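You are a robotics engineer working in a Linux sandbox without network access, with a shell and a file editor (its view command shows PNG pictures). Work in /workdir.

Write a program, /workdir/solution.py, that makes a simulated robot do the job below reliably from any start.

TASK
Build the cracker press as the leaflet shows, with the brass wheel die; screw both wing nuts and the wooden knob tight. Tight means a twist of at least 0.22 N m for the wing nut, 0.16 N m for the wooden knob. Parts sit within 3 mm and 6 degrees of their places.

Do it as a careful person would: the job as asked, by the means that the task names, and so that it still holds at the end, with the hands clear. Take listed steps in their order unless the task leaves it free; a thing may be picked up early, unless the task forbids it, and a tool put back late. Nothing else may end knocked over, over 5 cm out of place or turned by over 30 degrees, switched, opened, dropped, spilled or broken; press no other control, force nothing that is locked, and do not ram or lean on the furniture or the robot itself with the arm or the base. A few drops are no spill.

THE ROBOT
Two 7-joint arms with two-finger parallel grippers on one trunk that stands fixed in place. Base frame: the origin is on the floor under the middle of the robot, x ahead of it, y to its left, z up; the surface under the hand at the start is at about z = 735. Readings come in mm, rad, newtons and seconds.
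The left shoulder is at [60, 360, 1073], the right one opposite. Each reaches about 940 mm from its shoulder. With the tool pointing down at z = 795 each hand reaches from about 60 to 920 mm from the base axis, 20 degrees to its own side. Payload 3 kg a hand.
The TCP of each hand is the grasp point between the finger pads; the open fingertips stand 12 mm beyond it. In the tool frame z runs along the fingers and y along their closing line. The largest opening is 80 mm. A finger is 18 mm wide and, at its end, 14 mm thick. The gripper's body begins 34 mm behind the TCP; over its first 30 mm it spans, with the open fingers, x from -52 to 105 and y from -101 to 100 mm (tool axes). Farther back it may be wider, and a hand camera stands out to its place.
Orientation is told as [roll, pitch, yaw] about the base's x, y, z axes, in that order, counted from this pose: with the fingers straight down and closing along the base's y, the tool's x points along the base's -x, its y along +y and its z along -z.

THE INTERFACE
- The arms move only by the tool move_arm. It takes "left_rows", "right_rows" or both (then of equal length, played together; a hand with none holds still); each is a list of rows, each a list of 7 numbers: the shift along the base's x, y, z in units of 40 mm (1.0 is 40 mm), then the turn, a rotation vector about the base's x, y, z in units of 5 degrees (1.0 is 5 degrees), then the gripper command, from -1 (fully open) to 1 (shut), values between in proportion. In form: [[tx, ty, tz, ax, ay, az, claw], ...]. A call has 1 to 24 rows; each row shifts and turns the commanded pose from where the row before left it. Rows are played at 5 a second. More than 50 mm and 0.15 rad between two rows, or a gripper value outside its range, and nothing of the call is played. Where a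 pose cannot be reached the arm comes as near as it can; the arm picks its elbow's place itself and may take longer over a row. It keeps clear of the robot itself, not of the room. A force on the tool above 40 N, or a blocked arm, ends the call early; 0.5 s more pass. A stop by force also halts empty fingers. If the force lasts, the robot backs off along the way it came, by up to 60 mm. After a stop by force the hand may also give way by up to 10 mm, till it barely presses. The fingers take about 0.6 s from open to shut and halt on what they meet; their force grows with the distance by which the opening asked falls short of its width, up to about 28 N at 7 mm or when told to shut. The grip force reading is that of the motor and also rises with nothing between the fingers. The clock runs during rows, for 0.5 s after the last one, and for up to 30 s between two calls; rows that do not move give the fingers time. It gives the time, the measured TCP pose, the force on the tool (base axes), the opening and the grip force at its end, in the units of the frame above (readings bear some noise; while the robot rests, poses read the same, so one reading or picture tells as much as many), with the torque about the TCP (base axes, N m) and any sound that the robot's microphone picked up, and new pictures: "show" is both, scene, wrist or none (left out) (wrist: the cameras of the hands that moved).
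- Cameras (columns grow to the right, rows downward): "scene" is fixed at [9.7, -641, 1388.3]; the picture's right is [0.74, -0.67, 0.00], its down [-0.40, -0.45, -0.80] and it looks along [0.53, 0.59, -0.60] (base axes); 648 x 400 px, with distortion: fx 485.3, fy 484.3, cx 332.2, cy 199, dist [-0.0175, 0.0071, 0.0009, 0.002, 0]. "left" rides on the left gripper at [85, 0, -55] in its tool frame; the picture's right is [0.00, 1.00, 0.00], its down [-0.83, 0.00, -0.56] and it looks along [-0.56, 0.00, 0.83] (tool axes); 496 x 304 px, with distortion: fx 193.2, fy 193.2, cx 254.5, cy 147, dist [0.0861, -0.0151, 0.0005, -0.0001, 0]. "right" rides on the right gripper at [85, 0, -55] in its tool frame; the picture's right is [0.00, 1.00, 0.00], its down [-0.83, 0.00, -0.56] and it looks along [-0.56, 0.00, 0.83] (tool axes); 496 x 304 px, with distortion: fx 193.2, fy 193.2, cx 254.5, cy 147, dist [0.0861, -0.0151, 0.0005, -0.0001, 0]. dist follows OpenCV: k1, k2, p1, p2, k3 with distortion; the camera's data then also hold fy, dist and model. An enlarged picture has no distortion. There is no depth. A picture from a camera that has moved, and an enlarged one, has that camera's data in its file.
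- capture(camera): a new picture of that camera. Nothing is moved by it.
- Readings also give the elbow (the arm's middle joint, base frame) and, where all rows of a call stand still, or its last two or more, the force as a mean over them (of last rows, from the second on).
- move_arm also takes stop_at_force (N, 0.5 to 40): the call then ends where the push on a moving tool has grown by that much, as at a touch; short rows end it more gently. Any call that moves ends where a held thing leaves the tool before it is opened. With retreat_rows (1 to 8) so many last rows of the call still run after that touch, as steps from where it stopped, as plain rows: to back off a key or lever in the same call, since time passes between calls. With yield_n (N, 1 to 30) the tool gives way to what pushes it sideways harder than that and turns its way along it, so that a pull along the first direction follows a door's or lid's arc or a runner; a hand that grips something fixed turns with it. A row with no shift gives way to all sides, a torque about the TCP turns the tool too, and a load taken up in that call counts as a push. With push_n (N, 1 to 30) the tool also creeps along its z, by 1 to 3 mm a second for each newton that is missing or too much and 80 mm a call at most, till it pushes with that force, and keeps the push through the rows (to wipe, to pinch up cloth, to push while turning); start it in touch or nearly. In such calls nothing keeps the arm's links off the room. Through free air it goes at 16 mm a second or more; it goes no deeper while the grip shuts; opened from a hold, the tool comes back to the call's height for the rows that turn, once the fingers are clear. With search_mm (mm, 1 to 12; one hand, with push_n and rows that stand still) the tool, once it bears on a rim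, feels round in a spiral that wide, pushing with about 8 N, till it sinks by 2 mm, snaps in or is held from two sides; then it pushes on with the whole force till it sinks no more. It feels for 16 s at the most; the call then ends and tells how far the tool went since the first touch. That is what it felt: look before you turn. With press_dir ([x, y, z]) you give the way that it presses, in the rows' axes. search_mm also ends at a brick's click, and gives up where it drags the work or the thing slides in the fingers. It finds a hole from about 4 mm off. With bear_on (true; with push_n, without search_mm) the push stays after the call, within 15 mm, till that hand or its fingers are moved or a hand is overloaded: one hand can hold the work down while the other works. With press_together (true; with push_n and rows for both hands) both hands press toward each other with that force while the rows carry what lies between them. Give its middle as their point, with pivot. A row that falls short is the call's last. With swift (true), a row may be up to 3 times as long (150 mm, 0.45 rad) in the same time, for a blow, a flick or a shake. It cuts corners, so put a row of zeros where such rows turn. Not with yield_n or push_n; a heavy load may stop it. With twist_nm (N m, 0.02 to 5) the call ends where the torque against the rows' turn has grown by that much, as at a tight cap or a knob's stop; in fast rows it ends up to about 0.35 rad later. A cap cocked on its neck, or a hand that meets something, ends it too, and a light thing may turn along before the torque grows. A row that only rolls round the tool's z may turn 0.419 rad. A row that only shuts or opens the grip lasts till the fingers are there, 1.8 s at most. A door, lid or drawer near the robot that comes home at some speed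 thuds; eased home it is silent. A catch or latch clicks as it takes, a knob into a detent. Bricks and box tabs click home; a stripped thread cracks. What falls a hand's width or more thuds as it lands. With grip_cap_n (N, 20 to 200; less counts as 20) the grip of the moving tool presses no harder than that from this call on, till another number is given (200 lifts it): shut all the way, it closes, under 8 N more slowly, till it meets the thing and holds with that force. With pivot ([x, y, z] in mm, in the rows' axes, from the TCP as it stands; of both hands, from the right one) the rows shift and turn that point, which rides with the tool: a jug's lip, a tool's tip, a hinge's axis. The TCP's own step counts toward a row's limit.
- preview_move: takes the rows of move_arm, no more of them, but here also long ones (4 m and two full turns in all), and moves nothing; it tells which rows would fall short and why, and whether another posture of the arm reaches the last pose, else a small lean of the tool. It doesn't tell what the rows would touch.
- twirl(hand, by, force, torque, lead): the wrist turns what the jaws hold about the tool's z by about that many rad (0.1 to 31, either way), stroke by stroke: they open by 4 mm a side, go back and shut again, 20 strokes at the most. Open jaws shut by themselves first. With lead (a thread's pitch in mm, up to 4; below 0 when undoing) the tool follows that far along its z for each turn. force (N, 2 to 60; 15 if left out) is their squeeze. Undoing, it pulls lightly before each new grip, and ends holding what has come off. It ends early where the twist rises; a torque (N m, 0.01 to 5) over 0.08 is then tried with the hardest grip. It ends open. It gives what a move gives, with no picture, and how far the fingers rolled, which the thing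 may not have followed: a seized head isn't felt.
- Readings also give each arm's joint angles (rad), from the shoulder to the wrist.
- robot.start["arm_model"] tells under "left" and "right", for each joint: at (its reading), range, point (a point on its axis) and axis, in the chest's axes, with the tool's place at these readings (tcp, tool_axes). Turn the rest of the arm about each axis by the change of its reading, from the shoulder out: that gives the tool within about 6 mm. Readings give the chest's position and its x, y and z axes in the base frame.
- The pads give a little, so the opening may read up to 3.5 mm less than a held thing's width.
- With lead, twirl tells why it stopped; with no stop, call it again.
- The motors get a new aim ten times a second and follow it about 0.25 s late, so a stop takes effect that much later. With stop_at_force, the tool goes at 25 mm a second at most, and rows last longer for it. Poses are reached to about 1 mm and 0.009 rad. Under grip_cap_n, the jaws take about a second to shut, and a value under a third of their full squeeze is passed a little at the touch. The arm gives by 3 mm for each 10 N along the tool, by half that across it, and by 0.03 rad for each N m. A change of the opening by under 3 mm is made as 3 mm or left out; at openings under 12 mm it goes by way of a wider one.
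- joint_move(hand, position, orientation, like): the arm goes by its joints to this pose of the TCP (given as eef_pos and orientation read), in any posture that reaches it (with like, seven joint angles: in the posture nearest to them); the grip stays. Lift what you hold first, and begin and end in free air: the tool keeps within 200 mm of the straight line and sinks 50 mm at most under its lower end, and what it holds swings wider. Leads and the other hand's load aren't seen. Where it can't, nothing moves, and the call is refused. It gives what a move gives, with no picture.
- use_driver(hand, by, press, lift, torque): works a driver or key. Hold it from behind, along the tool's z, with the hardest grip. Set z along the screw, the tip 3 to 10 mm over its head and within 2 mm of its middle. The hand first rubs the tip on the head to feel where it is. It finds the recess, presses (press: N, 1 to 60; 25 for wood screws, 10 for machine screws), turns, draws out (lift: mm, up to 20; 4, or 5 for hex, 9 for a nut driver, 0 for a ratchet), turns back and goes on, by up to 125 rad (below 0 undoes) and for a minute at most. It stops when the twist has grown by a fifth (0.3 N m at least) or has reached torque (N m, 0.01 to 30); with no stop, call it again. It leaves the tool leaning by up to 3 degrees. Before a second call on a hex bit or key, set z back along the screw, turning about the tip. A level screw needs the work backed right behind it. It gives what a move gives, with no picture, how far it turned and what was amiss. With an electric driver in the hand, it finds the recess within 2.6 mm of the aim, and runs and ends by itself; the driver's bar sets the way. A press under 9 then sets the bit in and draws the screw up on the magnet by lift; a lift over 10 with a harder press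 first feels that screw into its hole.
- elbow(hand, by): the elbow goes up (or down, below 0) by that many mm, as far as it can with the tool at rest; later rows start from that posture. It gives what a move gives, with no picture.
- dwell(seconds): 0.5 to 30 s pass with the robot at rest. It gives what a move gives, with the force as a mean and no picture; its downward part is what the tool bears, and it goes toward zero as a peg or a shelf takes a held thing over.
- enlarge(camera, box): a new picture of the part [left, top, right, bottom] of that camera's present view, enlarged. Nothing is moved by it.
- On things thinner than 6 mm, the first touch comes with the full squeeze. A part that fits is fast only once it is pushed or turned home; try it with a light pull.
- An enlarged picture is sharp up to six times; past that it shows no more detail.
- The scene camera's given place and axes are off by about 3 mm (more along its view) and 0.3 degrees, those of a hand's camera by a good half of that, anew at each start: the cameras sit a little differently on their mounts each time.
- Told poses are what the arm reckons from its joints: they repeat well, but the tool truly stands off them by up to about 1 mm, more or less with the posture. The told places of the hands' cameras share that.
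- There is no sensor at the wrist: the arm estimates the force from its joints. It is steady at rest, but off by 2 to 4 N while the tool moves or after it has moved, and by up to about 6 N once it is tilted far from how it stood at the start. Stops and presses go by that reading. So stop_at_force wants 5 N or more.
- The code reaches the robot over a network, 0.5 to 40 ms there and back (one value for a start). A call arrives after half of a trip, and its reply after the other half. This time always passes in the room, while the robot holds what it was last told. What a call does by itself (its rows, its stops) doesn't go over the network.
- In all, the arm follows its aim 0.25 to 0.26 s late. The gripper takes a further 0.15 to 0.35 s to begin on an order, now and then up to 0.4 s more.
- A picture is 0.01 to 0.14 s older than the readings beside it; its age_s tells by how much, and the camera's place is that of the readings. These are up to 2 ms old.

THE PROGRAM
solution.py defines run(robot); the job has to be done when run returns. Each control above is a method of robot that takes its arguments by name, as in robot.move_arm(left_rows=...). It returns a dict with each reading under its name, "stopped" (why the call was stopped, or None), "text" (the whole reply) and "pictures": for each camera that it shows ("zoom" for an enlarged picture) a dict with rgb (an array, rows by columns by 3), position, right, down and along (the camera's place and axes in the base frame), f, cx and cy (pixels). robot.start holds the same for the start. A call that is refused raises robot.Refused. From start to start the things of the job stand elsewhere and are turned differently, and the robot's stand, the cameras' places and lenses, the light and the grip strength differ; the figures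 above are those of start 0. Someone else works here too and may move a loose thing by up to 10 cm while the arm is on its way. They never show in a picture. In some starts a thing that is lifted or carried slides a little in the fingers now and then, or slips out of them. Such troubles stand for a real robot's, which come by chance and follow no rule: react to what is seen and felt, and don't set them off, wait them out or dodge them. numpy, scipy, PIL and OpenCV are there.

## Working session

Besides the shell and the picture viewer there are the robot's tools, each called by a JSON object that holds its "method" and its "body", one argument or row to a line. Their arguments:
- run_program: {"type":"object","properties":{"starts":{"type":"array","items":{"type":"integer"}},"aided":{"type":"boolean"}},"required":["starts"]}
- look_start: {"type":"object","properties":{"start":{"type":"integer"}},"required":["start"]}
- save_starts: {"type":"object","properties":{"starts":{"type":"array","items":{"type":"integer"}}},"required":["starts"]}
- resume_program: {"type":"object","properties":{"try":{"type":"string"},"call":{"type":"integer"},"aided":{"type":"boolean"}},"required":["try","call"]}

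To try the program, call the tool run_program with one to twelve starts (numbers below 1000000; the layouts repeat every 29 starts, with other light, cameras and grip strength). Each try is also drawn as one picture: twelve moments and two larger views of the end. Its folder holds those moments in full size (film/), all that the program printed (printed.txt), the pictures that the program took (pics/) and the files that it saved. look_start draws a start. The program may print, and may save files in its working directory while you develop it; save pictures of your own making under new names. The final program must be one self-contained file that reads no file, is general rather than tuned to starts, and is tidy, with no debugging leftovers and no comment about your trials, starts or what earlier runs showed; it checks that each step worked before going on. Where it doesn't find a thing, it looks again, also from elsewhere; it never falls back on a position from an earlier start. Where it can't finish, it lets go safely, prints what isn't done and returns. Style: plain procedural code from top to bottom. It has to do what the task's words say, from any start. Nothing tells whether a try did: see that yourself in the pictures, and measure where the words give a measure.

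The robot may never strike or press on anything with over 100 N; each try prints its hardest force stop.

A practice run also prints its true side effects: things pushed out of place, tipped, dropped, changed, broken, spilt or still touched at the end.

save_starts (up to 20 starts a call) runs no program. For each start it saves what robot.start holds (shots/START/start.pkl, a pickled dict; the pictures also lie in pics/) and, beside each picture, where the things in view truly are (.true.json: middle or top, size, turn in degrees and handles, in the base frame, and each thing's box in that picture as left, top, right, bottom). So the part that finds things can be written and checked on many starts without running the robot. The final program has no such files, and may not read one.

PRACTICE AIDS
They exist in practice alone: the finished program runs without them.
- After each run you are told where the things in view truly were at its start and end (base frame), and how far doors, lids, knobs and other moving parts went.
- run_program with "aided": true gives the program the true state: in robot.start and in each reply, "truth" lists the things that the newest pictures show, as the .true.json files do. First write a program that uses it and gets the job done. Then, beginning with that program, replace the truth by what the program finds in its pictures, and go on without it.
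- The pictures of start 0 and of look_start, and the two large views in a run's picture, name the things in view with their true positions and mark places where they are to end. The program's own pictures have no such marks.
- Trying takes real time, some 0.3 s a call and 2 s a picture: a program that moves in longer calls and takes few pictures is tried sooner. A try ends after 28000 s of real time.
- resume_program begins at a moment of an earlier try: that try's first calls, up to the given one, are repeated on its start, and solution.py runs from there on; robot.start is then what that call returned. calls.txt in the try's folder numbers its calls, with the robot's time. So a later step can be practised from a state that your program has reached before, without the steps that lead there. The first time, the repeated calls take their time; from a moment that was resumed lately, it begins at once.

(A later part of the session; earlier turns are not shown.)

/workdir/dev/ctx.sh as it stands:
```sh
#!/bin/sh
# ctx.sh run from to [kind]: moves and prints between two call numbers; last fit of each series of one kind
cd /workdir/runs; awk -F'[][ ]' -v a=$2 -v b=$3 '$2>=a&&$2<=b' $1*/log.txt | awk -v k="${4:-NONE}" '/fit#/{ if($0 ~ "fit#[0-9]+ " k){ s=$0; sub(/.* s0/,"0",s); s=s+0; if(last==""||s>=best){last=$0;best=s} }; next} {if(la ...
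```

View /workdir/dev/m.png

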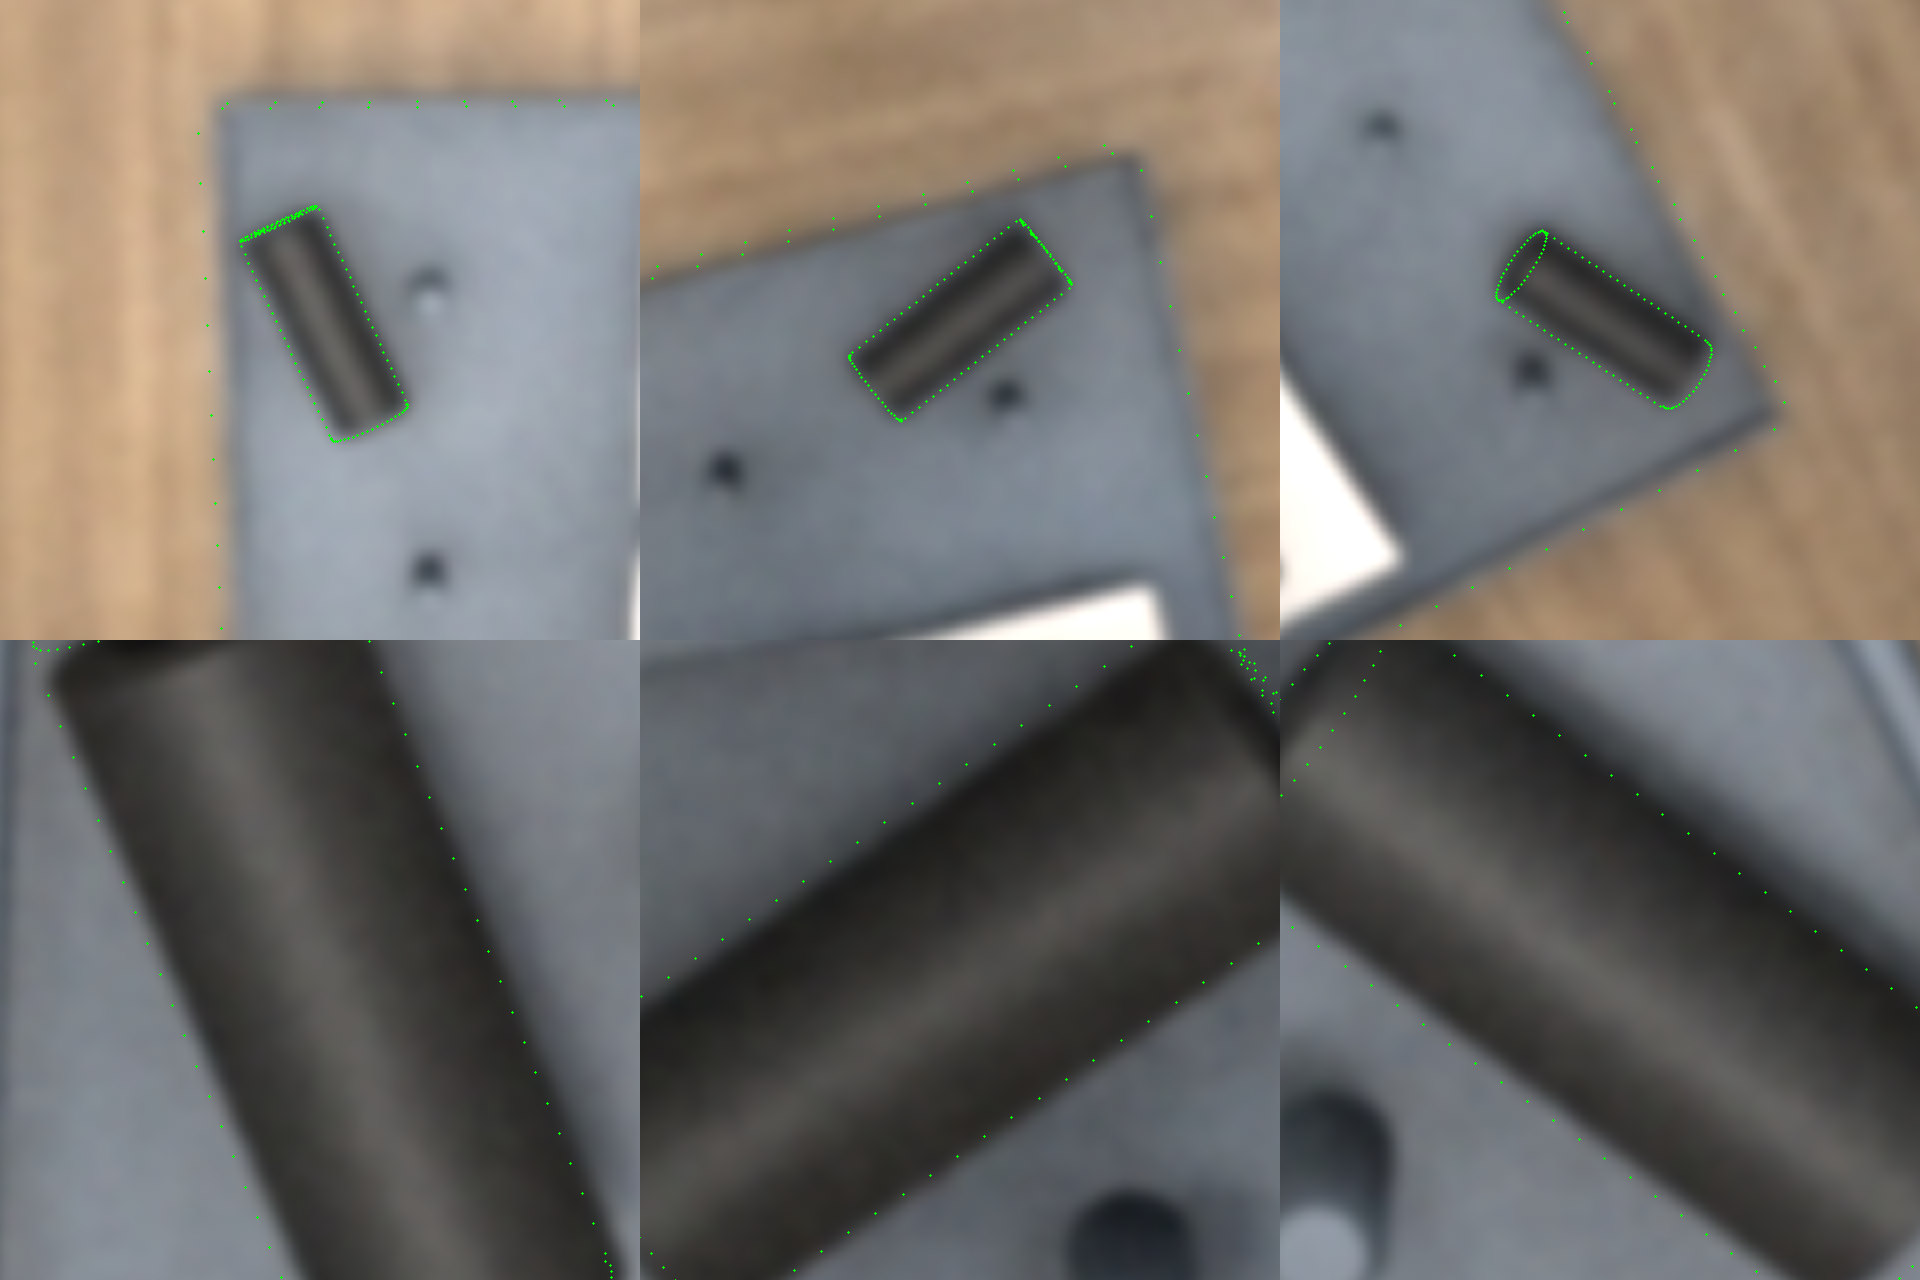

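```bash
cd /workdir && grep -n "PRINT\|joint_move" runs/042_start2[0-57]/log.txt | cut -c1-170; grep -n "STOP" runs/042_start27/log.txt | grep -v torque | cut -c1-220
```

```text
runs/042_start20/log.txt:37:[22 52s]    joint_move r 0 (419.6 -519.5 1029.9 y0.1 t0.1) w80.0 F [0.2 0.7 0.1] Mz0.36 q7 -24 q-23,-24,0 {'position': [420.0, -520.0, 1030.0]
runs/042_start20/log.txt:586:[240 360s] PRINT top plate: the top plate slipped out of the fingers
runs/042_start20/log.txt:761:[290 450s]    joint_move l 0 (420.2 520.6 1030.0 y-0.1 t0.3) w48.0 F [-0.5  0.3 -0.6] Mz0.00 q7 -24 q-24,-24,0 {'position': [420.0, 520.0, 10
runs/042_start21/log.txt:36:[22 52s]    joint_move r 0 (420.0 -520.1 1030.1 y0.2 t0.2) w80.0 F [-1.9  0.2  1.5] Mz0.04 q7 -24 q-24,-24,0 {'position': [420.0, -520.0, 1030
runs/042_start21/log.txt:517:[217 331s]    joint_move l 0 (420.3 520.3 1030.2 y-0.3 t0.1) w29.4 F [-0.3  0.6  0. ] Mz0.27 q7 -25 q-24,-24,0 {'position': [420.0, 520.0, 10
runs/042_start21/log.txt:891:[320 504s] PRINT nut: the nut slipped out of the fingers
runs/042_start21/log.txt:1099:[356 577s] PRINT nut: the nut slipped out of the fingers
runs/042_start21/log.txt:1524:[471 777s] PRINT nut: the nut slipped out of the fingers
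runs/042_start22/log.txt:37:[22 52s]    joint_move r 0 (419.8 -519.5 1029.8 y0.1 t0.3) w80.1 F [-2.1  0.9  0.8] Mz0.04 q7 -24 q-24,-24,0 {'position': [420.0, -520.0, 1030
runs/042_start22/log.txt:56:[31 65s] PRINT black spacer: the black spacer slipped out of the fingers
runs/042_start22/log.txt:248:[85 174s]    joint_move l 0 (420.1 520.3 1029.7 y0.0 t0.3) w31.8 F [ 0.5  1.  -0.7] Mz-0.07 q7 -24 q-24,-24,0 {'position': [420.0, 520.0, 103
runs/042_start22/log.txt:404:[124 263s] PRINT black spacer: the black spacer is not between the fingers
runs/042_start22/log.txt:544:[160 348s] PRINT black spacer: the black spacer slipped out of the fingers
runs/042_start22/log.txt:690:[192 438s]    joint_move l 0 (420.0 520.2 1029.7 y0.0 t0.3) w28.8 F [ 0.8  0.3 -1.2] Mz-0.02 q7 -24 q-24,-24,0 {'position': [420.0, 520.0, 10
runs/042_start22/log.txt:864:[262 543s]    joint_move l 0 (419.9 520.2 1030.4 y-0.2 t0.2) w68.7 F [ 0.9  1.8 -1.1] Mz-0.07 q7 -25 q-25,-24,1 {'position': [420.0, 520.0, 1
runs/042_start22/log.txt:936:[286 578s]    joint_move r 0 (419.7 -519.9 1030.1 y-0.0 t0.1) w58.2 F [-1.3  1.6  1.5] Mz-0.08 q7 -24 q-24,-24,0 {'position': [420.0, -520.0,
runs/042_start22/log.txt:1619:[526 969s] PRINT nut: the nut is not between the fingers
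runs/042_start22/log.txt:1653:[536 993s]    joint_move r 0 (420.0 -520.1 1030.6 y0.0 t0.2) w80.1 F [-1.6  1.2  0.6] Mz-0.03 q7 -25 q-25,-24,1 {'position': [420.0, -520.0,
runs/042_start22/log.txt:1877:[596 1180s]    joint_move l 0 (419.9 519.9 1030.3 y0.1 t0.1) w79.8 F [ 0.8  1.4 -0.7] Mz-0.08 q7 -24 q-24,-24,0 {'position': [420.0, 520.0, 
runs/042_start22/log.txt:1939:[606 1206s] PRINT nut: row 1 steps farther than a row can; nothing moved
runs/042_start22/log.txt:2325:[664 1359s]    joint_move l 0 (419.9 520.2 1030.1 y0.2 t0.2) w47.7 F [ 1.5  1.9 -1.3] Mz-0.06 q7 -24 q-24,-24,0 {'position': [420.0, 520.0, 
runs/042_start23/log.txt:439:[183 276s]    joint_move r 0 (419.9 -520.0 1030.5 y-0.1 t0.2) w21.8 F [ 1.7 -0.7  1.8] Mz0.00 q7 -24 q-24,-24,0 {'position': [420.0, -520.0, 
runs/042_start24/log.txt:36:[22 53s]    joint_move l 0 (420.4 520.4 1030.0 y-0.2 t0.1) w80.0 F [-0.3 -0.2 -0.5] Mz0.20 q7 -25 q-24,-24,0 {'position': [420.0, 520.0, 1030.
runs/042_start24/log.txt:236:[107 182s] PRINT holder: the holder slipped out of the fingers
runs/042_start24/log.txt:833:[325 541s]    joint_move r 0 (420.0 -520.1 1030.3 y-0.0 t0.2) w47.5 F [ 0.4 -1.1 -0.4] Mz0.04 q7 -24 q-24,-24,0 {'position': [420.0, -520.0, 
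runs/042_start24/log.txt:1059:[415 700s] PRINT nut: the nut is not between the fingers
runs/042_start24/log.txt:1160:[430 729s] PRINT nut: the nut is not between the fingers
runs/042_start24/log.txt:1323:[458 791s] PRINT nut: the nut slipped out of the fingers
runs/042_start25/log.txt:336:[125 226s]    joint_move l 0 (420.1 520.1 1030.4 y-0.1 t0.0) w68.6 F [-0.2  0.  -1.1] Mz0.12 q7 -24 q-24,-24,0 {'position': [420.0, 520.0, 10
runs/042_start25/log.txt:1018:[305 514s] PRINT nut: the nut slipped out of the fingers
runs/042_start27/log.txt:1187:[285 470s]    joint_move r 0 (420.0 -520.1 1030.1 y-0.0 t0.1) w47.1 F [-1.5 -0.6 -1.1] Mz0.06 q7 -24 q-24,-24,0 {'position': [420.0, -520.0,
runs/042_start27/log.txt:1566:[403 694s]    joint_move l 0 (420.1 519.8 1029.5 y-0.0 t0.3) w47.1 F [-0.4 -0.6  0.6] Mz-0.15 q7 -24 q-24,-24,0 {'position': [420.0, 520.0, 
1475:[383 647s]    mv r 1 (526.1 -282.1 763.7 y59.9 t0.3) w26.2 F [-1.6  1.  -1.9] Mz-0.01 q7 -41 q0,25,7  STOP the force on the tool passed its limit at 40 N (the readings are from  
```

```bash
cd /workdir && dev/ctx.sh 042_start27 370 392 "nut" 230; echo ------; dev/ctx.sh 042_start22 515 670 "nut" 170 | grep -v look_at_seat
```

```text
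[370 624s]    mv r 13 (425.0 -105.0 912.8 y18.9 t0.2) w28.1 q7 15 q11,-1,23   
[371 624s] fit#1095 nut [118] (418.6 -108.2 744.2 h110.4 t91.1) moved [-1.3  0.9  0.7] s0.55 
[372 627s]    mv r 9 (424.6 -105.0 789.2 y19.0 t0.2) w28.1 q7 29 q16,19,14   
[373 627s] fit#1140 nut [119] (419.3 -109.4 744.2 h117.7 t91.1) moved [ 0.   0.5 -3.4] s0.71 
[374 630s]    mv r 3 (424.7 -106.5 769.5 y27.0 t0.1) w28.1 q7 24 q17,22,12   
[375 631s]    mv r 3 (425.3 -106.4 757.8 y26.9 t0.1) w28.1 q7 25 q19,25,11 {7.0}  
[376 632s]    mv r 1 (425.2 -106.5 757.7 y27.0 t0.1) w14.4 q7 25 q19,25,11   
[377 634s]    mv r 4 (425.1 -106.5 787.7 y27.0 t0.1) w14.4 q7 23 q15,19,15 {25}  
[378 634s] fit#1152 nut [120] (419.9 -109.1 773.6 h117.0 t92.4) moved [-0.2  0.1  4. ] s0.96 
[378 634s] plan_put right -> (6, '(523.2 -286.9 749.3 h150.0 t88.4)') cpu 2.3
[379 640s]    mv r 13 (526.2 -282.7 924.5 y59.9 t0.3) w14.4 q7 -51 q-1,0,11   
[380 643s]    mv r 12 (525.8 -282.2 794.4 y60.0 t0.2) w14.4 q7 -42 q-1,20,9   
[381 644s]    mv r 6 (526.2 -282.1 771.8 y59.9 t0.2) w14.4 q7 -41 q0,24,7 {7.0}  
[382 646s]    mv r 5 (526.2 -281.7 763.7 y60.0 t0.2) w14.4 q7 -41 q0,25,7 {7.0}  
[383 647s]    mv r 1 (526.1 -282.1 763.7 y59.9 t0.3) w26.2 q7 -41 q0,25,7  STOP the force on the tool passed its limit at 40 N (the readings are from  
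[384 649s]    mv r 6 (525.6 -282.2 804.1 y60.0 t0.3) w26.2 q7 -43 q-2,19,10   
[384 649s] plan_put left -> ((6.0), '(528.5 -277.9 746.1 h90.0 t22.0)') cpu 0.2
[384 649s] plan_shift -> ('left', '(0.0 6.3 11.1 y90.0 t72.0)', 37, True) cpu 0.8
[385 653s]    mv r 15 (420.2 -519.8 1030.3 y-0.0 t0.3) w26.2 q7 -24 q-24,-24,0   
[386 659s]    mv l 23 (528.3 -278.1 935.8 y-120.1 t16.3) w49.8 q7 -64 q31,55,33   
[387 659s] fit#1172 nut [121] (526.7 -289.0 749.3 h152.8 t88.1) moved [ 0.2 -1.4  0. ] s0.54 
[388 662s]    mv l 10 (532.4 -279.4 796.3 y-117.6 t16.3) w49.8 q7 -64 q33,68,29   
[389 662s] fit#1214 nut [122] (526.2 -288.0 749.1 h151.6 t88.3) moved [ 0.5 -1.6 -0.1] s0.74 
[390 666s]    mv l 3 (531.1 -278.9 775.7 y-119.1 t16.3) w49.8 q7 -66 q34,70,29   
[391 668s]    mv l 5 (530.6 -278.9 755.1 y-119.1 t16.3) w49.8 q7 -67 q34,73,28 {7.0}  
[392 669s]    mv l 1 (531.6 -278.6 755.1 y-119.5 t16.3) w35.3 q7 -67 q34,73,28   
------
[515 948s]    mv r 16 (598.2 2.8 927.6 y95.4 t0.1) w15.9 q7 -48 q3,31,34 {'twist_nm': 0.5} STOP the torque grew by the amount asked; the commanded pose is now the mea 
[515 948s] 
[516 950s]    mv r 1 (598.2 2.7 927.6 y95.4 t0.1) w27.9 q7 -48 q3,31,34   
[517 951s]    mv r 5 (598.2 2.5 977.9 y95.4 t0.1) w27.9 q7 -50 q2,27,36   
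[518 951s] fit#1086 nut [158] (598.0 2.9 909.1 h128.1 t0.0) moved [0.1 0.1 0.1] s0.79 
[518 951s] ==== checkpoint 10 real 1716
[518 951s] plan_put right -> ((6.1), '(478.2 -69.5 736.4 h60.0 t10.0)') cpu 0.7
[518 951s] plan_shift -> ('right', '(0.0 7.4 14.5 y90.0 t60.0)', 37, True) cpu 1.8
[519 957s]    mv r 16 (419.6 -519.6 1030.0 y-0.2 t0.1) w27.9 q7 -28 q-33,-24,9   
[520 960s]    mv r 12 (471.9 -217.5 916.2 y31.1 t30.1) w49.8 q7 -98 q29,-2,0   
[521 960s] fit#1097 nut [159] (482.0 -209.8 749.4 h-56.3 t90.6) moved [-0.1  0.3  0. ] s0.56 
[522 963s]    mv r 9 (472.4 -217.7 795.5 y31.7 t30.2) w49.8 q7 -153 q32,19,-8   
[523 963s] fit#1133 nut [160] (482.8 -209.8 750.2 h-58.9 t90.3) moved [ 0.1 -0.   0.4] s0.84 
[524 966s]    mv r 3 (470.8 -217.3 775.5 y32.0 t30.3) w49.8 q7 -155 q33,22,-10   
[525 968s]    mv r 4 (470.4 -216.7 757.2 y32.0 t30.3) w49.8 q7 -158 q32,25,-9 {7.0}  
[526 969s]    mv r 1 (470.4 -216.8 757.3 y32.0 t30.4) w0.0 q7 -158 q32,25,-9   
[526 969s] PRINT nut: the nut is not between the fingers
[527 970s]    mv r 1 (470.3 -216.8 757.3 y32.0 t30.4) w12.0 q7 -158 q32,25,-9   
[528 972s]    mv r 6 (470.7 -217.5 797.1 y32.0 t30.4) w12.0 q7 -153 q31,18,-8   
[529 977s]    mv r 20 (460.6 -176.6 1019.5 y-55.5 t15.1) w80.1 q7 55 q-26,-17,44   
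[531 980s]    mv r 13 (445.7 -223.1 1020.2 y19.4 t15.1) w80.1 q7 -9 q-23,-15,41   
[533 983s]    mv r 13 (485.9 -249.5 1020.1 y94.9 t15.2) w80.1 q7 -74 q-19,-16,37   
[534 983s] fit#1151 nut [161, 162, 163] (531.6 91.2 908.6 h-115.0 t0.0) moved [-1.1 -2.7 -0.4] s0.38 
[534 983s] find nut (505.2 -178.9 755.0 h106.6 t124.7) s0.33
[534 983s] find nut None s0.00
[534 983s] find nut None s0.00
[534 983s] find nut None s0.00
[534 983s] fit#1158 nut [161, 162, 163] (535.0 93.7 915.6 h-122.0 t0.0) moved [-0.8  2.3  0.6] s0.28 
[534 983s] find_anyhow -> ('(505.2 -178.9 755.0 h106.6 t124.7)', (0.3251296984677521)) cpu 4.7
[535 991s]    mv r 15 (419.2 -520.2 1029.8 y-0.1 t0.3) w80.1 q7 -32 q-42,-25,18   
[536 993s]    joint_move r 0 (420.0 -520.1 1030.6 y0.0 t0.2) w80.1 q7 -25 q-25,-24,1 {'position': [420.0, -520.0, 1030.0], 'orientation': [0, 0, 0], 'like': [-0.42, -0.42
[536 993s] 
[537 996s]    mv r 12 (488.5 -143.3 1019.6 y-52.9 t15.0) w80.1 q7 63 q-9,-6,30   
[539 999s]    mv r 12 (476.1 -191.0 1019.5 y22.2 t15.3) w80.1 q7 -2 q-7,-5,28   
[541 1002s]    mv r 12 (517.9 -215.5 1020.0 y97.1 t15.2) w80.1 q7 -68 q-5,-6,27   
[542 1002s] fit#1174 nut [164, 165, 166] (532.6 93.9 909.0 h-74.4 t0.0) moved [0. 0. 0.] s0.00 
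[542 1002s] find nut (504.4 -181.3 756.3 h116.1 t124.3) s0.23
[542 1002s] find nut None s0.00
[542 1002s] find nut None s0.00
[542 1002s] find nut None s0.00
[542 1002s] fit#1186 nut [164, 165, 166] (532.6 93.9 921.0 h-84.4 t0.0) moved [0. 0. 0.] s0.00 
[542 1002s] find_anyhow -> ('(504.4 -181.3 756.3 h116.1 t124.3)', (0.23139214184517126)) cpu 3.6
[542 1002s] fit#1193 nut [161, 162, 163] (531.6 91.2 908.6 h-115.0 t0.0) moved [-1.1 -2.7 -0.4] s0.38 
[542 1002s] find nut (521.6 -205.8 750.6 h-109.4 t125.0) s0.10
[542 1002s] find nut None s0.00
[542 1002s] find nut None s0.00
[542 1002s] find nut None s0.00
[542 1002s] fit#1200 nut [161, 162, 163] (535.0 93.7 915.6 h-122.0 t0.0) moved [-0.8  2.3  0.6] s0.28 
[542 1002s] find_anyhow -> ('(521.6 -205.8 750.6 h-109.4 t125.0)', (0.09757535032134128)) cpu 4.2
[543 1014s]    mv r 23 (490.5 -169.9 1019.9 y-56.2 t15.0) w80.1 q7 63 q-7,-8,26   
[545 1018s]    mv r 13 (475.5 -215.7 1020.1 y19.2 t15.0) w80.1 q7 -2 q-5,-6,24   
[547 1021s]    mv r 12 (515.8 -243.4 1020.1 y94.2 t15.3) w80.1 q7 -68 q-3,-7,22   
[548 1021s] fit#1216 nut [167, 168, 169] (532.6 93.9 909.0 h-74.4 t0.0) moved [0. 0. 0.] s0.00 
[548 1021s] find nut (501.0 -181.9 749.3 h112.7 t90.1) s0.25
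[548 1021s] find nut None s0.00
[548 1021s] find nut None s0.00
[548 1021s] find nut None s0.00
[548 1021s] fit#1228 nut [167, 168, 169] (532.6 93.9 921.0 h-84.4 t0.0) moved [0. 0. 0.] s0.00 
[548 1021s] find_anyhow -> ('(501.0 -181.9 749.3 h112.7 t90.1)', (0.24606410747810592)) cpu 3.6
[549 1027s]    mv l 8 (429.4 299.4 1039.8 y0.0 t12.2) w79.8 q7 4 q-5,-21,13   
[551 1030s]    mv r 15 (430.4 -300.5 1039.7 y-0.1 t12.1) w80.1 q7 1 q-13,-22,21   
[553 1032s]    mv l 6 (520.3 169.9 1039.7 y-0.0 t15.3) w79.8 q7 19 q0,1,21   
[555 1034s]    mv r 6 (521.0 -169.8 1039.6 y0.0 t15.0) w80.1 q7 19 q-9,1,30   
[557 1036s]    mv l 8 (610.7 390.9 1039.7 y-0.1 t15.0) w79.8 q7 -1 q-11,11,9   
[559 1038s]    mv r 8 (609.5 -390.9 1039.9 y-0.1 t15.0) w80.1 q7 -0 q-19,11,17   
[561 1041s]    mv l 8 (720.0 219.6 1039.8 y-0.3 t12.2) w79.8 q7 14 q1,33,13   
[563 1043s]    mv r 8 (720.6 -219.5 1040.2 y0.1 t12.2) w80.1 q7 17 q-5,34,23   
[564 1043s] fit#1229 nut [161, 162, 163, 170, 171, 172, 173, 174, 175, 176, 177] (534.3 96.1 909.0 h125.9 t0.0) moved [ 1.6  2.2 -0. ] s0.20 
[564 1043s] find nut (714.2 -133.9 741.1 h-0.3 t0.0) s0.10
[564 1043s] find nut None s0.00
[564 1043s] find nut (477.1 -5.4 909.6 h121.8 t0.0) s0.10
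[564 1043s] find nut (657.8 95.7 822.3 h98.2 t125.0) s0.10
[564 1043s] fit#1238 nut [161, 162, 163, 170, 171, 172, 173, 174, 175, 176, 177] (533.4 97.5 913.0 h125.7 t0.0) moved [ 2.5 -2.7 -2. ] s0.22 
[564 1043s] find_anyhow -> ('(714.2 -133.9 741.1 h-0.3 t0.0)', (0.09985954685480018)) cpu 26.3
[565 1072s]    mv l 13 (419.5 519.8 1029.9 y0.2 t0.2) w79.8 q7 -23 q-22,-24,-1   
[566 1075s]    mv r 10 (691.0 -100.1 1020.4 y-55.9 t14.9) w80.1 q7 74 q3,29,19   
[568 1078s]    mv r 12 (676.3 -147.0 1020.1 y19.4 t14.7) w80.1 q7 8 q-1,33,27   
[570 1081s]    mv r 12 (717.3 -173.8 1019.5 y94.1 t15.1) w80.1 q7 -59 q-6,33,34   
[571 1081s] fit#1258 nut [178, 179, 180] (532.6 93.9 909.0 h-74.4 t0.0) moved [0. 0. 0.] s0.00 
[571 1081s] find nut None s0.00
[571 1081s] find nut None s0.00
[571 1081s] find nut None s0.00
[571 1081s] find nut None s0.00
[571 1081s] fit#1270 nut [178, 179, 180] (532.6 93.9 921.0 h-84.4 t0.0) moved [0. 0. 0.] s0.00 
[571 1081s] find_anyhow -> ('(532.6 93.9 909.0 h125.6 t0.0)', 0.0) cpu 1.9
[572 1086s]    mv l 11 (720.1 380.3 1039.9 y-0.2 t12.0) w79.8 q7 0 q-8,29,8   
[574 1089s]    mv r 15 (720.3 -380.3 1040.1 y-0.0 t12.1) w80.1 q7 4 q-17,31,20   
[576 1091s]    mv l 8 (640.3 170.2 1040.1 y-0.0 t11.9) w79.8 q7 19 q3,19,15   
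[578 1093s]    mv r 8 (639.8 -169.7 1039.8 y-0.0 t12.0) w80.1 q7 22 q-7,21,28   
[580 1096s]    mv l 8 (540.4 380.9 1040.7 y0.0 t10.0) w79.8 q7 -3 q-8,-3,6   
[582 1098s]    mv r 8 (539.3 -380.5 1040.1 y-0.3 t9.7) w80.1 q7 -3 q-22,-4,19   
[584 1100s]    mv l 9 (399.8 180.7 1039.7 y0.1 t8.1) w79.8 q7 17 q3,-24,21   
[586 1103s]    mv r 9 (398.9 -180.1 1040.0 y-0.0 t8.0) w80.1 q7 12 q-7,-26,32   
[587 1103s] fit#1276 nut [161, 162, 163, 170, 171, 172, 173, 174, 175, 176, 177, 181, 182, 183, 184, 185, 186, 187, 188] (533.9 96.3 909.1 h-137.0 t0.0) moved [1.2 2.4 0.
[587 1103s] find nut (491.1 -172.9 745.4 h154.1 t90.0) s0.10
[587 1103s] find nut (620.3 143.3 764.2 h-91.5 t124.9) s0.10
[587 1103s] find nut (580.7 21.9 918.2 h-9.9 t90.0) s0.10
[587 1103s] find nut (603.1 106.6 806.7 h89.9 t0.0) s0.10
[587 1103s] fit#1285 nut [161, 162, 163, 170, 171, 172, 173, 174, 175, 176, 177, 181, 182, 183, 184, 185, 186, 187, 188] (533.9 96.6 912.7 h-83.5 t0.0) moved [-2.6  1.5 -
[587 1103s] find_anyhow -> ('(580.7 21.9 918.2 h-9.9 t90.0)', (0.09956125549997442)) cpu 64.3
[588 1135s]    mv r 11 (419.9 -520.9 1029.9 y0.3 t0.0) w80.1 q7 -26 q-28,-24,4   
[589 1139s]    mv l 17 (591.9 50.0 1020.0 y-109.2 t15.2) w79.8 q7 -62 q9,18,27   
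[591 1143s]    mv l 13 (546.4 34.3 1020.7 y-33.6 t15.0) w79.8 q7 5 q14,19,21   
[593 1146s]    mv l 12 (549.3 -14.8 1020.3 y41.2 t14.8) w79.8 q7 70 q19,17,15   
[594 1146s] fit#1296 nut [189, 190, 191] (534.5 94.3 909.0 h-151.8 t0.0) moved [1.8 0.5 0. ] s0.18 
[594 1146s] find nut (501.4 -175.7 760.7 h93.6 t123.1) s0.36
[594 1146s] find nut (678.9 91.7 766.8 h-63.9 t124.9) s0.09
[594 1146s] find nut (630.1 -21.5 923.1 h-59.9 t125.0) s0.10
[594 1146s] find nut (569.1 -51.9 812.9 h41.7 t90.0) s0.10
[594 1146s] fit#1304 nut [189, 190, 191] (531.9 95.5 914.3 h-144.9 t0.0) moved [-0.4 -1.7 -0.7] s0.16 
[594 1146s] find_anyhow -> ('(501.4 -175.7 760.7 h93.6 t123.1)', (0.3637053772085392)) cpu 17.4
[594 1146s] plan_shift -> None cpu 0.1
[594 1146s] plan_shove -> ('right', '(531.6 -143.6 766.0 y123.6 t42.0)', array([-29.1, -19.4])) cpu 15.5
[595 1179s]    mv l 16 (420.1 521.1 1029.9 y0.1 t0.2) w79.8 q7 -18 q-8,-24,-15   
[596 1180s]    joint_move l 0 (419.9 519.9 1030.3 y0.1 t0.1) w79.8 q7 -24 q-24,-24,0 {'position': [420.0, 520.0, 1030.0], 'orientation': [0, 0, 0], 'like': [-0.42, -0.42,
[596 1180s] 
[597 1186s]    mv r 20 (531.5 -143.0 928.3 y123.8 t42.0) w0.0 q7 -47 q5,12,30   
[598 1186s] fit#1316 nut [192] (505.2 -178.6 758.9 h113.9 t123.9) moved [-1.4 -1.4  0.1] s0.46 
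[598 1186s] find nut (517.3 -166.0 749.3 h-78.1 t90.0) s0.38
[599 1191s]    mv r 13 (531.7 -143.7 796.0 y123.7 t42.0) w0.0 q7 -31 q8,32,26   
[600 1193s]    mv r 8 (531.7 -144.1 766.4 y123.2 t42.1) w0.0 q7 -28 q9,36,25 {7.0}  
[601 1196s]    mv r 9 (503.4 -164.1 766.7 y123.3 t42.1) w0.0 q7 -25 q8,33,25 {15}  
[602 1197s]    mv r 3 (507.0 -161.1 766.6 y123.2 t42.0) w0.0 q7 -25 q8,33,24   
[603 1199s]    mv r 9 (507.0 -160.9 855.9 y123.3 t42.0) w0.0 q7 -36 q6,19,29   
[604 1199s] fit#1344 nut [193] (472.7 -199.4 754.9 h117.0 t90.0) moved [ 0.8 -0.1  0. ] s0.00 
[604 1199s] find nut (504.0 -178.9 741.0 h171.4 t0.0) s0.43
[605 1206s]    mv r 23 (502.6 -178.1 912.9 y-8.7 t0.1) w30.0 q7 33 q-4,3,26   
[606 1206s] fit#1355 nut [194] (510.7 -180.3 739.5 h171.5 t0.0) moved [-2.8  0.4 -1.5] s0.30 
[606 1206s] find nut (504.3 -178.4 757.1 h108.2 t124.4) s0.44
[606 1206s] PRINT nut: row 1 steps farther than a row can; nothing moved
[607 1209s]    mv r 1 (502.7 -178.1 912.8 y-8.7 t0.1) w42.0 q7 33 q-4,3,26   
[608 1210s]    mv r 6 (503.5 -178.7 953.0 y-8.7 t0.1) w42.0 q7 30 q-4,-1,26   
[608 1210s] plan_shift -> None cpu 0.1
[608 1210s] plan_shove -> ('left', '(525.4 -139.8 762.3 y138.2 t42.0)', array([-23.3, -26.1])) cpu 15.4
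[609 1229s]    mv r 11 (419.4 -519.6 1029.4 y-0.1 t0.3) w42.0 q7 -23 q-22,-24,-1   
[610 1235s]    mv l 24 (497.8 30.1 965.9 y-164.8 t31.2) w0.0 q7 -81 q10,4,29   
[611 1237s]    mv l 9 (525.8 -140.3 937.6 y138.1 t42.1) w0.0 q7 -96 q13,30,29   
[612 1237s] fit#1380 nut [195] (500.6 -180.0 749.2 h111.3 t89.9) moved [-0.2  0.2 -0. ] s0.54 
[613 1241s]    mv l 14 (524.0 -141.7 792.6 y137.9 t41.8) w0.0 q7 -71 q15,49,29   
[614 1243s]    mv l 8 (525.5 -140.4 761.7 y138.0 t41.8) w0.0 q7 -69 q14,54,30 {7.0}  
[615 1245s]    mv l 9 (502.4 -165.6 762.1 y138.1 t41.8) w0.0 q7 -69 q17,54,30 {15}  
[616 1246s]    mv l 3 (506.1 -161.2 762.1 y138.1 t41.9) w0.0 q7 -69 q17,54,30   
[617 1249s]    mv l 9 (506.2 -162.0 851.5 y138.1 t41.8) w0.0 q7 -78 q16,41,30   
[618 1249s] fit#1390 nut [196] (482.4 -193.6 748.5 h115.0 t90.0) moved [ 2.9 -3.5 -0.7] s0.19 
[618 1249s] find nut (500.8 -197.0 749.3 h147.7 t90.0) s0.57
[618 1249s] plan_put right -> (6, '(622.9 -203.6 749.3 h150.0 t90.0)') cpu 1.1
[618 1249s] plan_shift -> ('right', '(0.0 15.0 1.0 y-90.0 t90.0)', 16, False) cpu 1.5
[619 1257s]    mv l 24 (447.3 300.7 914.1 y-71.1 t13.4) w0.0 q7 -48 q-3,-7,15   
[620 1260s]    mv l 11 (419.1 520.4 1030.0 y0.3 t0.2) w0.0 q7 -24 q-25,-24,1   
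[621 1263s]    mv r 12 (501.9 -194.8 912.8 y57.9 t0.2) w29.1 q7 -37 q3,2,17   
[622 1263s] fit#1415 nut [197] (503.4 -193.9 741.2 h144.0 t89.6) moved [-0.5 -4.  -4. ] s0.52 
[623 1266s]    mv r 9 (508.3 -197.6 796.4 y75.6 t0.6) w29.1 q7 -44 q4,21,12   
[624 1266s] fit#1447 nut [198] (501.5 -194.8 749.1 h143.8 t87.9) moved [-0.1 -0.8 -0.1] s0.64 
[624 1266s] plan_put right -> (6, '(622.9 -203.6 749.3 h150.0 t88.4)') cpu 2.2
[624 1266s] plan_shift -> ('right', '(-0.0 15.1 1.4 y-90.0 t88.4)', 16, False) cpu 2.8
[625 1274s]    mv r 10 (500.5 -194.5 912.4 y51.7 t0.1) w29.1 q7 -30 q1,2,18   
[626 1274s] fit#1477 nut [199] (502.9 -194.6 741.9 h144.0 t88.7) moved [-1.  -1.7 -3.3] s0.51 
[626 1274s] plan_put right -> (6, '(637.3 -199.8 749.3 h-120.0 t89.0)') cpu 1.6
[626 1274s] plan_shift -> ('right', '(-0.0 15.0 6.3 y-180.0 t89.0)', 13, False) cpu 2.0
[627 1279s]    mv r 7 (508.9 -192.6 912.5 y19.7 t0.2) w26.1 q7 2 q2,3,17   
[628 1279s] fit#1486 nut [200] (507.4 -199.4 749.2 h165.8 t89.1) moved [ 0.1 -0.1  0. ] s0.43 
[628 1279s] find nut (503.2 -198.1 749.3 h151.7 t90.0) s0.44
[629 1284s]    mv r 9 (509.4 -193.5 795.3 y19.3 t0.2) w26.1 q7 11 q6,21,11   
[630 1284s] fit#1534 nut [201] (501.7 -196.0 749.7 h142.0 t87.0) moved [-0.2 -0.3  0. ] s0.72 
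[630 1284s] plan_put right -> (6, '(622.9 -203.6 749.3 h150.0 t87.2)') cpu 1.0
[630 1284s] plan_shift -> ('right', '(-0.0 15.2 1.7 y-90.0 t87.2)', 16, False) cpu 1.4
[631 1290s]    mv r 11 (502.4 -194.8 912.5 y54.6 t0.2) w29.1 q7 -34 q1,2,18   
[632 1290s] fit#1563 nut [202] (502.8 -194.8 742.9 h143.5 t87.2) moved [ 0.1 -1.5 -2.2] s0.52 
[633 1293s]    mv r 9 (502.2 -195.3 795.4 y54.5 t0.3) w29.1 q7 -23 q2,20,14   
[634 1293s] fit#1595 nut [203] (501.0 -196.2 750.4 h141.9 t86.6) moved [0.  0.2 0.4] s0.80 
[635 1297s]    mv r 3 (501.9 -195.4 776.2 y53.8 t0.3) w29.1 q7 -21 q4,24,12   
[636 1298s]    mv r 3 (501.7 -195.6 764.7 y53.3 t0.2) w29.1 q7 -19 q6,25,10 {7.0}  
[637 1299s]    mv r 1 (501.8 -195.1 764.8 y53.5 t0.2) w14.1 q7 -19 q6,25,10   
[638 1301s]    mv r 4 (501.4 -194.8 795.2 y53.5 t0.2) w14.1 q7 -21 q3,20,13 {25}  
[639 1301s] fit#1608 nut [204] (500.9 -195.3 779.4 h143.0 t88.4) moved [-0.5  0.1  1.1] s0.97 
[639 1301s] plan_put right -> (6, '(622.9 -203.6 749.3 h150.0 t88.5)') cpu 1.5
[640 1305s]    mv r 11 (624.0 -203.2 925.0 y59.7 t0.2) w14.1 q7 -39 q-2,17,18   
[641 1308s]    mv r 12 (624.1 -202.3 795.6 y60.2 t0.2) w14.1 q7 -34 q1,33,13   
[642 1310s]    mv r 6 (624.1 -202.1 773.4 y60.2 t0.2) w14.1 q7 -34 q2,35,12 {7.0}  
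[643 1312s]    mv r 5 (624.1 -203.1 764.9 y60.2 t0.2) w14.1 q7 -33 q2,37,11 {7.0} STOP the force on the tool changed by as much as was asked; the commanded p 
[644 1313s]    mv r 1 (624.2 -203.2 764.8 y60.2 t0.4) w26.1 q7 -34 q2,37,12   
[645 1314s]    mv r 6 (623.7 -203.3 804.0 y60.2 t0.4) w26.1 q7 -35 q0,32,14   
[645 1314s] plan_put left -> ((5.7), '(653.2 -169.5 744.6 h120.0 t18.0)') cpu 0.6
[645 1314s] plan_shift -> ('left', '(0.0 6.6 12.1 y90.0 t68.0)', 37, True) cpu 1.1
[646 1320s]    mv r 17 (420.8 -519.7 1030.6 y-0.1 t0.5) w26.1 q7 -24 q-23,-24,0   
[647 1325s]    mv l 22 (629.0 -194.2 915.3 y-119.7 t20.3) w49.5 q7 -79 q25,58,26   
[648 1325s] fit#1632 nut [205] (625.7 -207.7 744.4 h156.9 t88.2) moved [-4.4  2.2 -0.9] s0.51 
[649 1328s]    mv l 9 (632.5 -194.6 795.4 y-117.3 t20.2) w49.5 q7 -80 q26,69,24   
[650 1328s] fit#1675 nut [206] (625.5 -205.4 749.2 h151.7 t88.5) moved [ 0.2 -0.6 -0. ] s0.80 
[651 1332s]    mv l 3 (631.7 -194.7 775.3 y-118.4 t20.2) w49.5 q7 -81 q27,72,24   
[652 1333s]    mv l 4 (631.5 -195.1 756.2 y-118.8 t20.5) w49.5 q7 -82 q28,75,24 {7.0}  
[653 1335s]    mv l 1 (631.5 -195.1 755.9 y-118.8 t20.5) w35.7 q7 -82 q28,75,24   
[654 1336s]    mv l 4 (631.6 -194.4 785.2 y-118.7 t20.5) w35.7 q7 -81 q27,71,25 {25}  
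[655 1336s] fit#1680 nut [207] (626.0 -204.6 779.8 h151.1 t89.5) moved [-0.4 -0.  -1.1] s0.69 
[655 1336s] plan_put left -> ((5.7), '(653.2 -169.5 744.8 h120.0 t20.0)') cpu 0.5
[656 1342s]    mv l 18 (652.2 -171.2 918.3 y-149.9 t48.6) w35.7 q7 -73 q52,54,-2   
[657 1344s]    mv l 12 (652.1 -171.0 788.1 y-149.9 t48.5) w35.7 q7 -67 q52,69,-3   
[658 1346s]    mv l 6 (652.5 -170.5 765.4 y-149.9 t48.9) w35.7 q7 -66 q52,72,-4 {7.0}  
[659 1348s]    mv l 5 (652.4 -170.5 757.8 y-149.8 t48.9) w35.7 q7 -66 q52,73,-4 {7.0}  
[660 1349s]    mv l 1 (652.7 -170.5 756.7 y-149.9 t49.0) w47.7 q7 -67 q52,74,-4   
[661 1351s]    mv l 6 (652.5 -170.2 796.3 y-149.9 t49.0) w47.7 q7 -67 q52,68,-4   
[662 1356s]    mv l 24 (450.4 426.7 986.1 y-20.3 t6.4) w47.7 q7 -21 q13,-17,-22   
[663 1358s]    mv l 4 (419.9 520.7 1030.4 y0.2 t0.2) w47.7 q7 -12 q4,-26,-27   
[664 1359s]    joint_move l 0 (419.9 520.2 1030.1 y0.2 t0.2) w47.7 q7 -24 q-24,-24,0 {'position': [420.0, 520.0, 1030.0], 'orientation': [0, 0, 0], 'like': [-0.42, -0.42,
[664 1359s] 
[665 1364s]    mv r 19 (653.1 -169.2 912.3 y119.8 t0.4) w30.0 q7 -95 q0,24,18   
[666 1364s] fit#1700 nut [208] (654.0 -170.1 740.5 h133.4 t0.0) moved [ 3.1 -0.4 -0.5] s0.69 
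[667 1367s]    mv r 9 (653.9 -170.5 799.6 y133.5 t0.3) w30.0 q7 -104 q0,37,16   
[668 1367s] fit#1725 nut [209] (653.1 -170.1 741.1 h133.0 t0.0) moved [0.3 0.  0.1] s0.81 
[669 1369s]    mv r 3 (653.3 -170.4 779.9 y133.0 t0.3) w30.0 q7 -103 q2,39,15   
[670 1371s]    mv r 5 (653.4 -169.6 757.3 y133.0 t0.2) w30.0 q7 -102 q2,42,15 {7.0}  
```

```bash
cd /workdir/dev && cat wing2.py; python3 wing2.py 2>&1 | tail -70
```

```text
from tv import *
import re
for fn in sorted(glob.glob('/workdir/runs/03[2-7]*/log.txt')):
    r=fn.split('/')[-2]; ls=open(fn).read().split('\n')
    try: f=F(r)
    except: continue
    for i,l in enumerate(ls):
        if 'plan_shift -> (' in l and re.search(r"\)', 37, ",l):
            lean=90-float(re.search(r't([\d.]+)\)',l).group(1)); last=None
            if lean<0: continue
            for j in range(i+1,min(i+400,len(ls))):
                m=ls[j]
                if 'plan_shift' in m or 'PRINT' in m: break
                if 'fit#' in m and ' nut ' in m: last=int(re.search(r'fit#(\d+)',m).group(1))
                if re.search(r' mv . 1 ',m):
                    if last>=len(f): break
                    c=[x for x in f if x['kind']=='nut' and x['views']==f[last]['views']]; b=max(c,key=lambda x:x['score']); p=b['out']
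                    x,y,z,yaw,t=map(float,re.search(r'\((\S+) (\S+) (\S+) y(\S+) t(\S+)\)',ls[j-1]).groups()); w=re.search(r' w(\S+)',m).group(1)
                    roll=np.degrees(np.arcsin(p[2,0])); u=unrolled(p); loc=apply(inverse(u),(x,y,z)); floor=735 if z<754 else 741
                    tip=z-12.5*np.cos(np.radians(t))-9*np.sin(np.radians(t))-floor; far=loc[2]-12.5*np.sin(np.radians(t))+9*np.cos(np.radians(t))
                    print(r,'lean %.0f roll %5.1f side %4.1f corner along %.1f up %.1f'%(t,roll,loc[0]*np.sign(roll),far,tip),'w',w,'FAIL' if 'PRINT' in ls[j+1] else ''); break
032_start45 lean 26 roll   2.5 side  0.1 corner along 14.8 up 0.4 w 36.8 
032_start46 lean 38 roll -19.3 side  0.6 corner along 14.7 up 0.1 w 34.9 
032_start46 lean 17 roll -20.0 side  0.5 corner along 16.2 up 0.1 w 34.6 
032_start46 lean 22 roll   3.7 side  0.3 corner along 15.0 up 0.7 w 36.4 
032_start46 lean 18 roll -20.0 side -0.5 corner along 16.1 up 0.7 w 34.9 
032_start47 lean 18 roll  -0.3 side  0.3 corner along 14.9 up 0.8 w 36.2 
032_start47 lean 26 roll -14.6 side -0.3 corner along 15.3 up 0.0 w 35.4 
033_start30 lean 26 roll -20.4 side -0.3 corner along 14.5 up 1.5 w 35.3 
033_start30 lean 19 roll  13.2 side  0.3 corner along 15.7 up 0.2 w 36.3 
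033_start30 lean 25 roll   3.6 side  0.1 corner along 15.7 up 0.4 w 36.6 
033_start31 lean 18 roll  -1.9 side -0.2 corner along 15.4 up 0.2 w 36.8 
033_start32 lean 17 roll  14.6 side -0.0 corner along 15.6 up 0.1 w 36.1 
033_start32 lean 26 roll -14.9 side -1.0 corner along 16.0 up 0.1 w 36.1 
033_start75 lean 38 roll -19.6 side  0.0 corner along 14.8 up 0.5 w 35.1 
033_start75 lean 25 roll -14.0 side  0.4 corner along 16.3 up 0.4 w 35.6 
033_start76 lean 17 roll  -0.0 side  0.1 corner along 14.9 up 0.2 w 36.5 
033_start77 lean 30 roll  20.0 side -0.6 corner along 15.2 up 0.9 w 34.8 
033_start77 lean 26 roll  20.1 side -0.1 corner along 15.2 up 0.2 w 34.8 
034_start35 lean 26 roll  14.7 side  0.0 corner along 15.2 up 0.6 w 36.0 
034_start35 lean 30 roll -14.4 side  0.1 corner along 15.8 up 0.4 w 36.0 
034_start36 lean 30 roll -20.3 side  0.2 corner along 15.0 up -0.0 w 34.7 
034_start36 lean 25 roll  15.2 side -0.7 corner along 14.1 up 1.4 w 35.4 
034_start37 lean 38 roll -14.4 side -0.5 corner along 15.0 up 0.2 w 36.2 
034_start44 lean 18 roll  14.5 side  0.4 corner along 15.2 up 0.9 w 35.9 
034_start75 lean 39 roll -19.8 side -0.5 corner along 15.3 up 0.7 w 34.9 
034_start75 lean 25 roll -19.8 side -0.1 corner along 15.7 up 0.6 w 35.1 
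037_start58 lean 36 roll -14.0 side  0.1 corner along 15.6 up -0.3 w 35.8 
037_start60 lean 18 roll -14.6 side  0.3 corner along 15.3 up 0.5 w 35.6 
037_start62 lean 18 roll  20.2 side -0.3 corner along 16.7 up -0.2 w 34.9 
037_start62 lean 21 roll -20.1 side -0.3 corner along 15.1 up 0.9 w 0.0 FAIL
037_start62 lean 26 roll -20.7 side -0.2 corner along 14.9 up 0.7 w 15.5 FAIL
037_start62 lean 22 roll  14.6 side  0.3 corner along 15.5 up 0.7 w 35.1 
037_start63 lean 22 roll  20.3 side  0.4 corner along 15.3 up 0.1 w 35.3 
037_start63 lean 18 roll  -6.1 side -0.0 corner along 15.3 up 0.2 w 36.4 
037_start66 lean 18 roll  15.1 side  0.2 corner along 15.2 up 0.5 w 35.4 
037_start66 lean 25 roll -20.3 side -0.2 corner along 15.3 up 1.3 w 34.7 
037_start68 lean 26 roll -20.4 side -0.3 corner along 15.0 up -0.2 w 35.4 
037_start68 lean 18 roll  -5.5 side  0.1 corner along 14.6 up 1.1 w 36.7 
037_start68 lean 28 roll -20.5 side -0.4 corner along 15.1 up 1.2 w 35.4 
037_start68 lean 30 roll  -0.2 side -0.6 corner along 15.4 up 0.2 w 36.7 
037_start69 lean 18 roll -14.6 side -0.0 corner along 14.7 up 0.0 w 35.3 
037_start69 lean 30 roll  14.6 side -0.7 corner along 14.4 up 0.4 w 0.0 FAIL
037_start69 lean 17 roll  14.3 side -0.1 corner along 15.8 up 0.4 w 35.6 
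037_start74 lean 26 roll  20.5 side  0.4 corner along 15.7 up 1.4 w 15.8 FAIL
```

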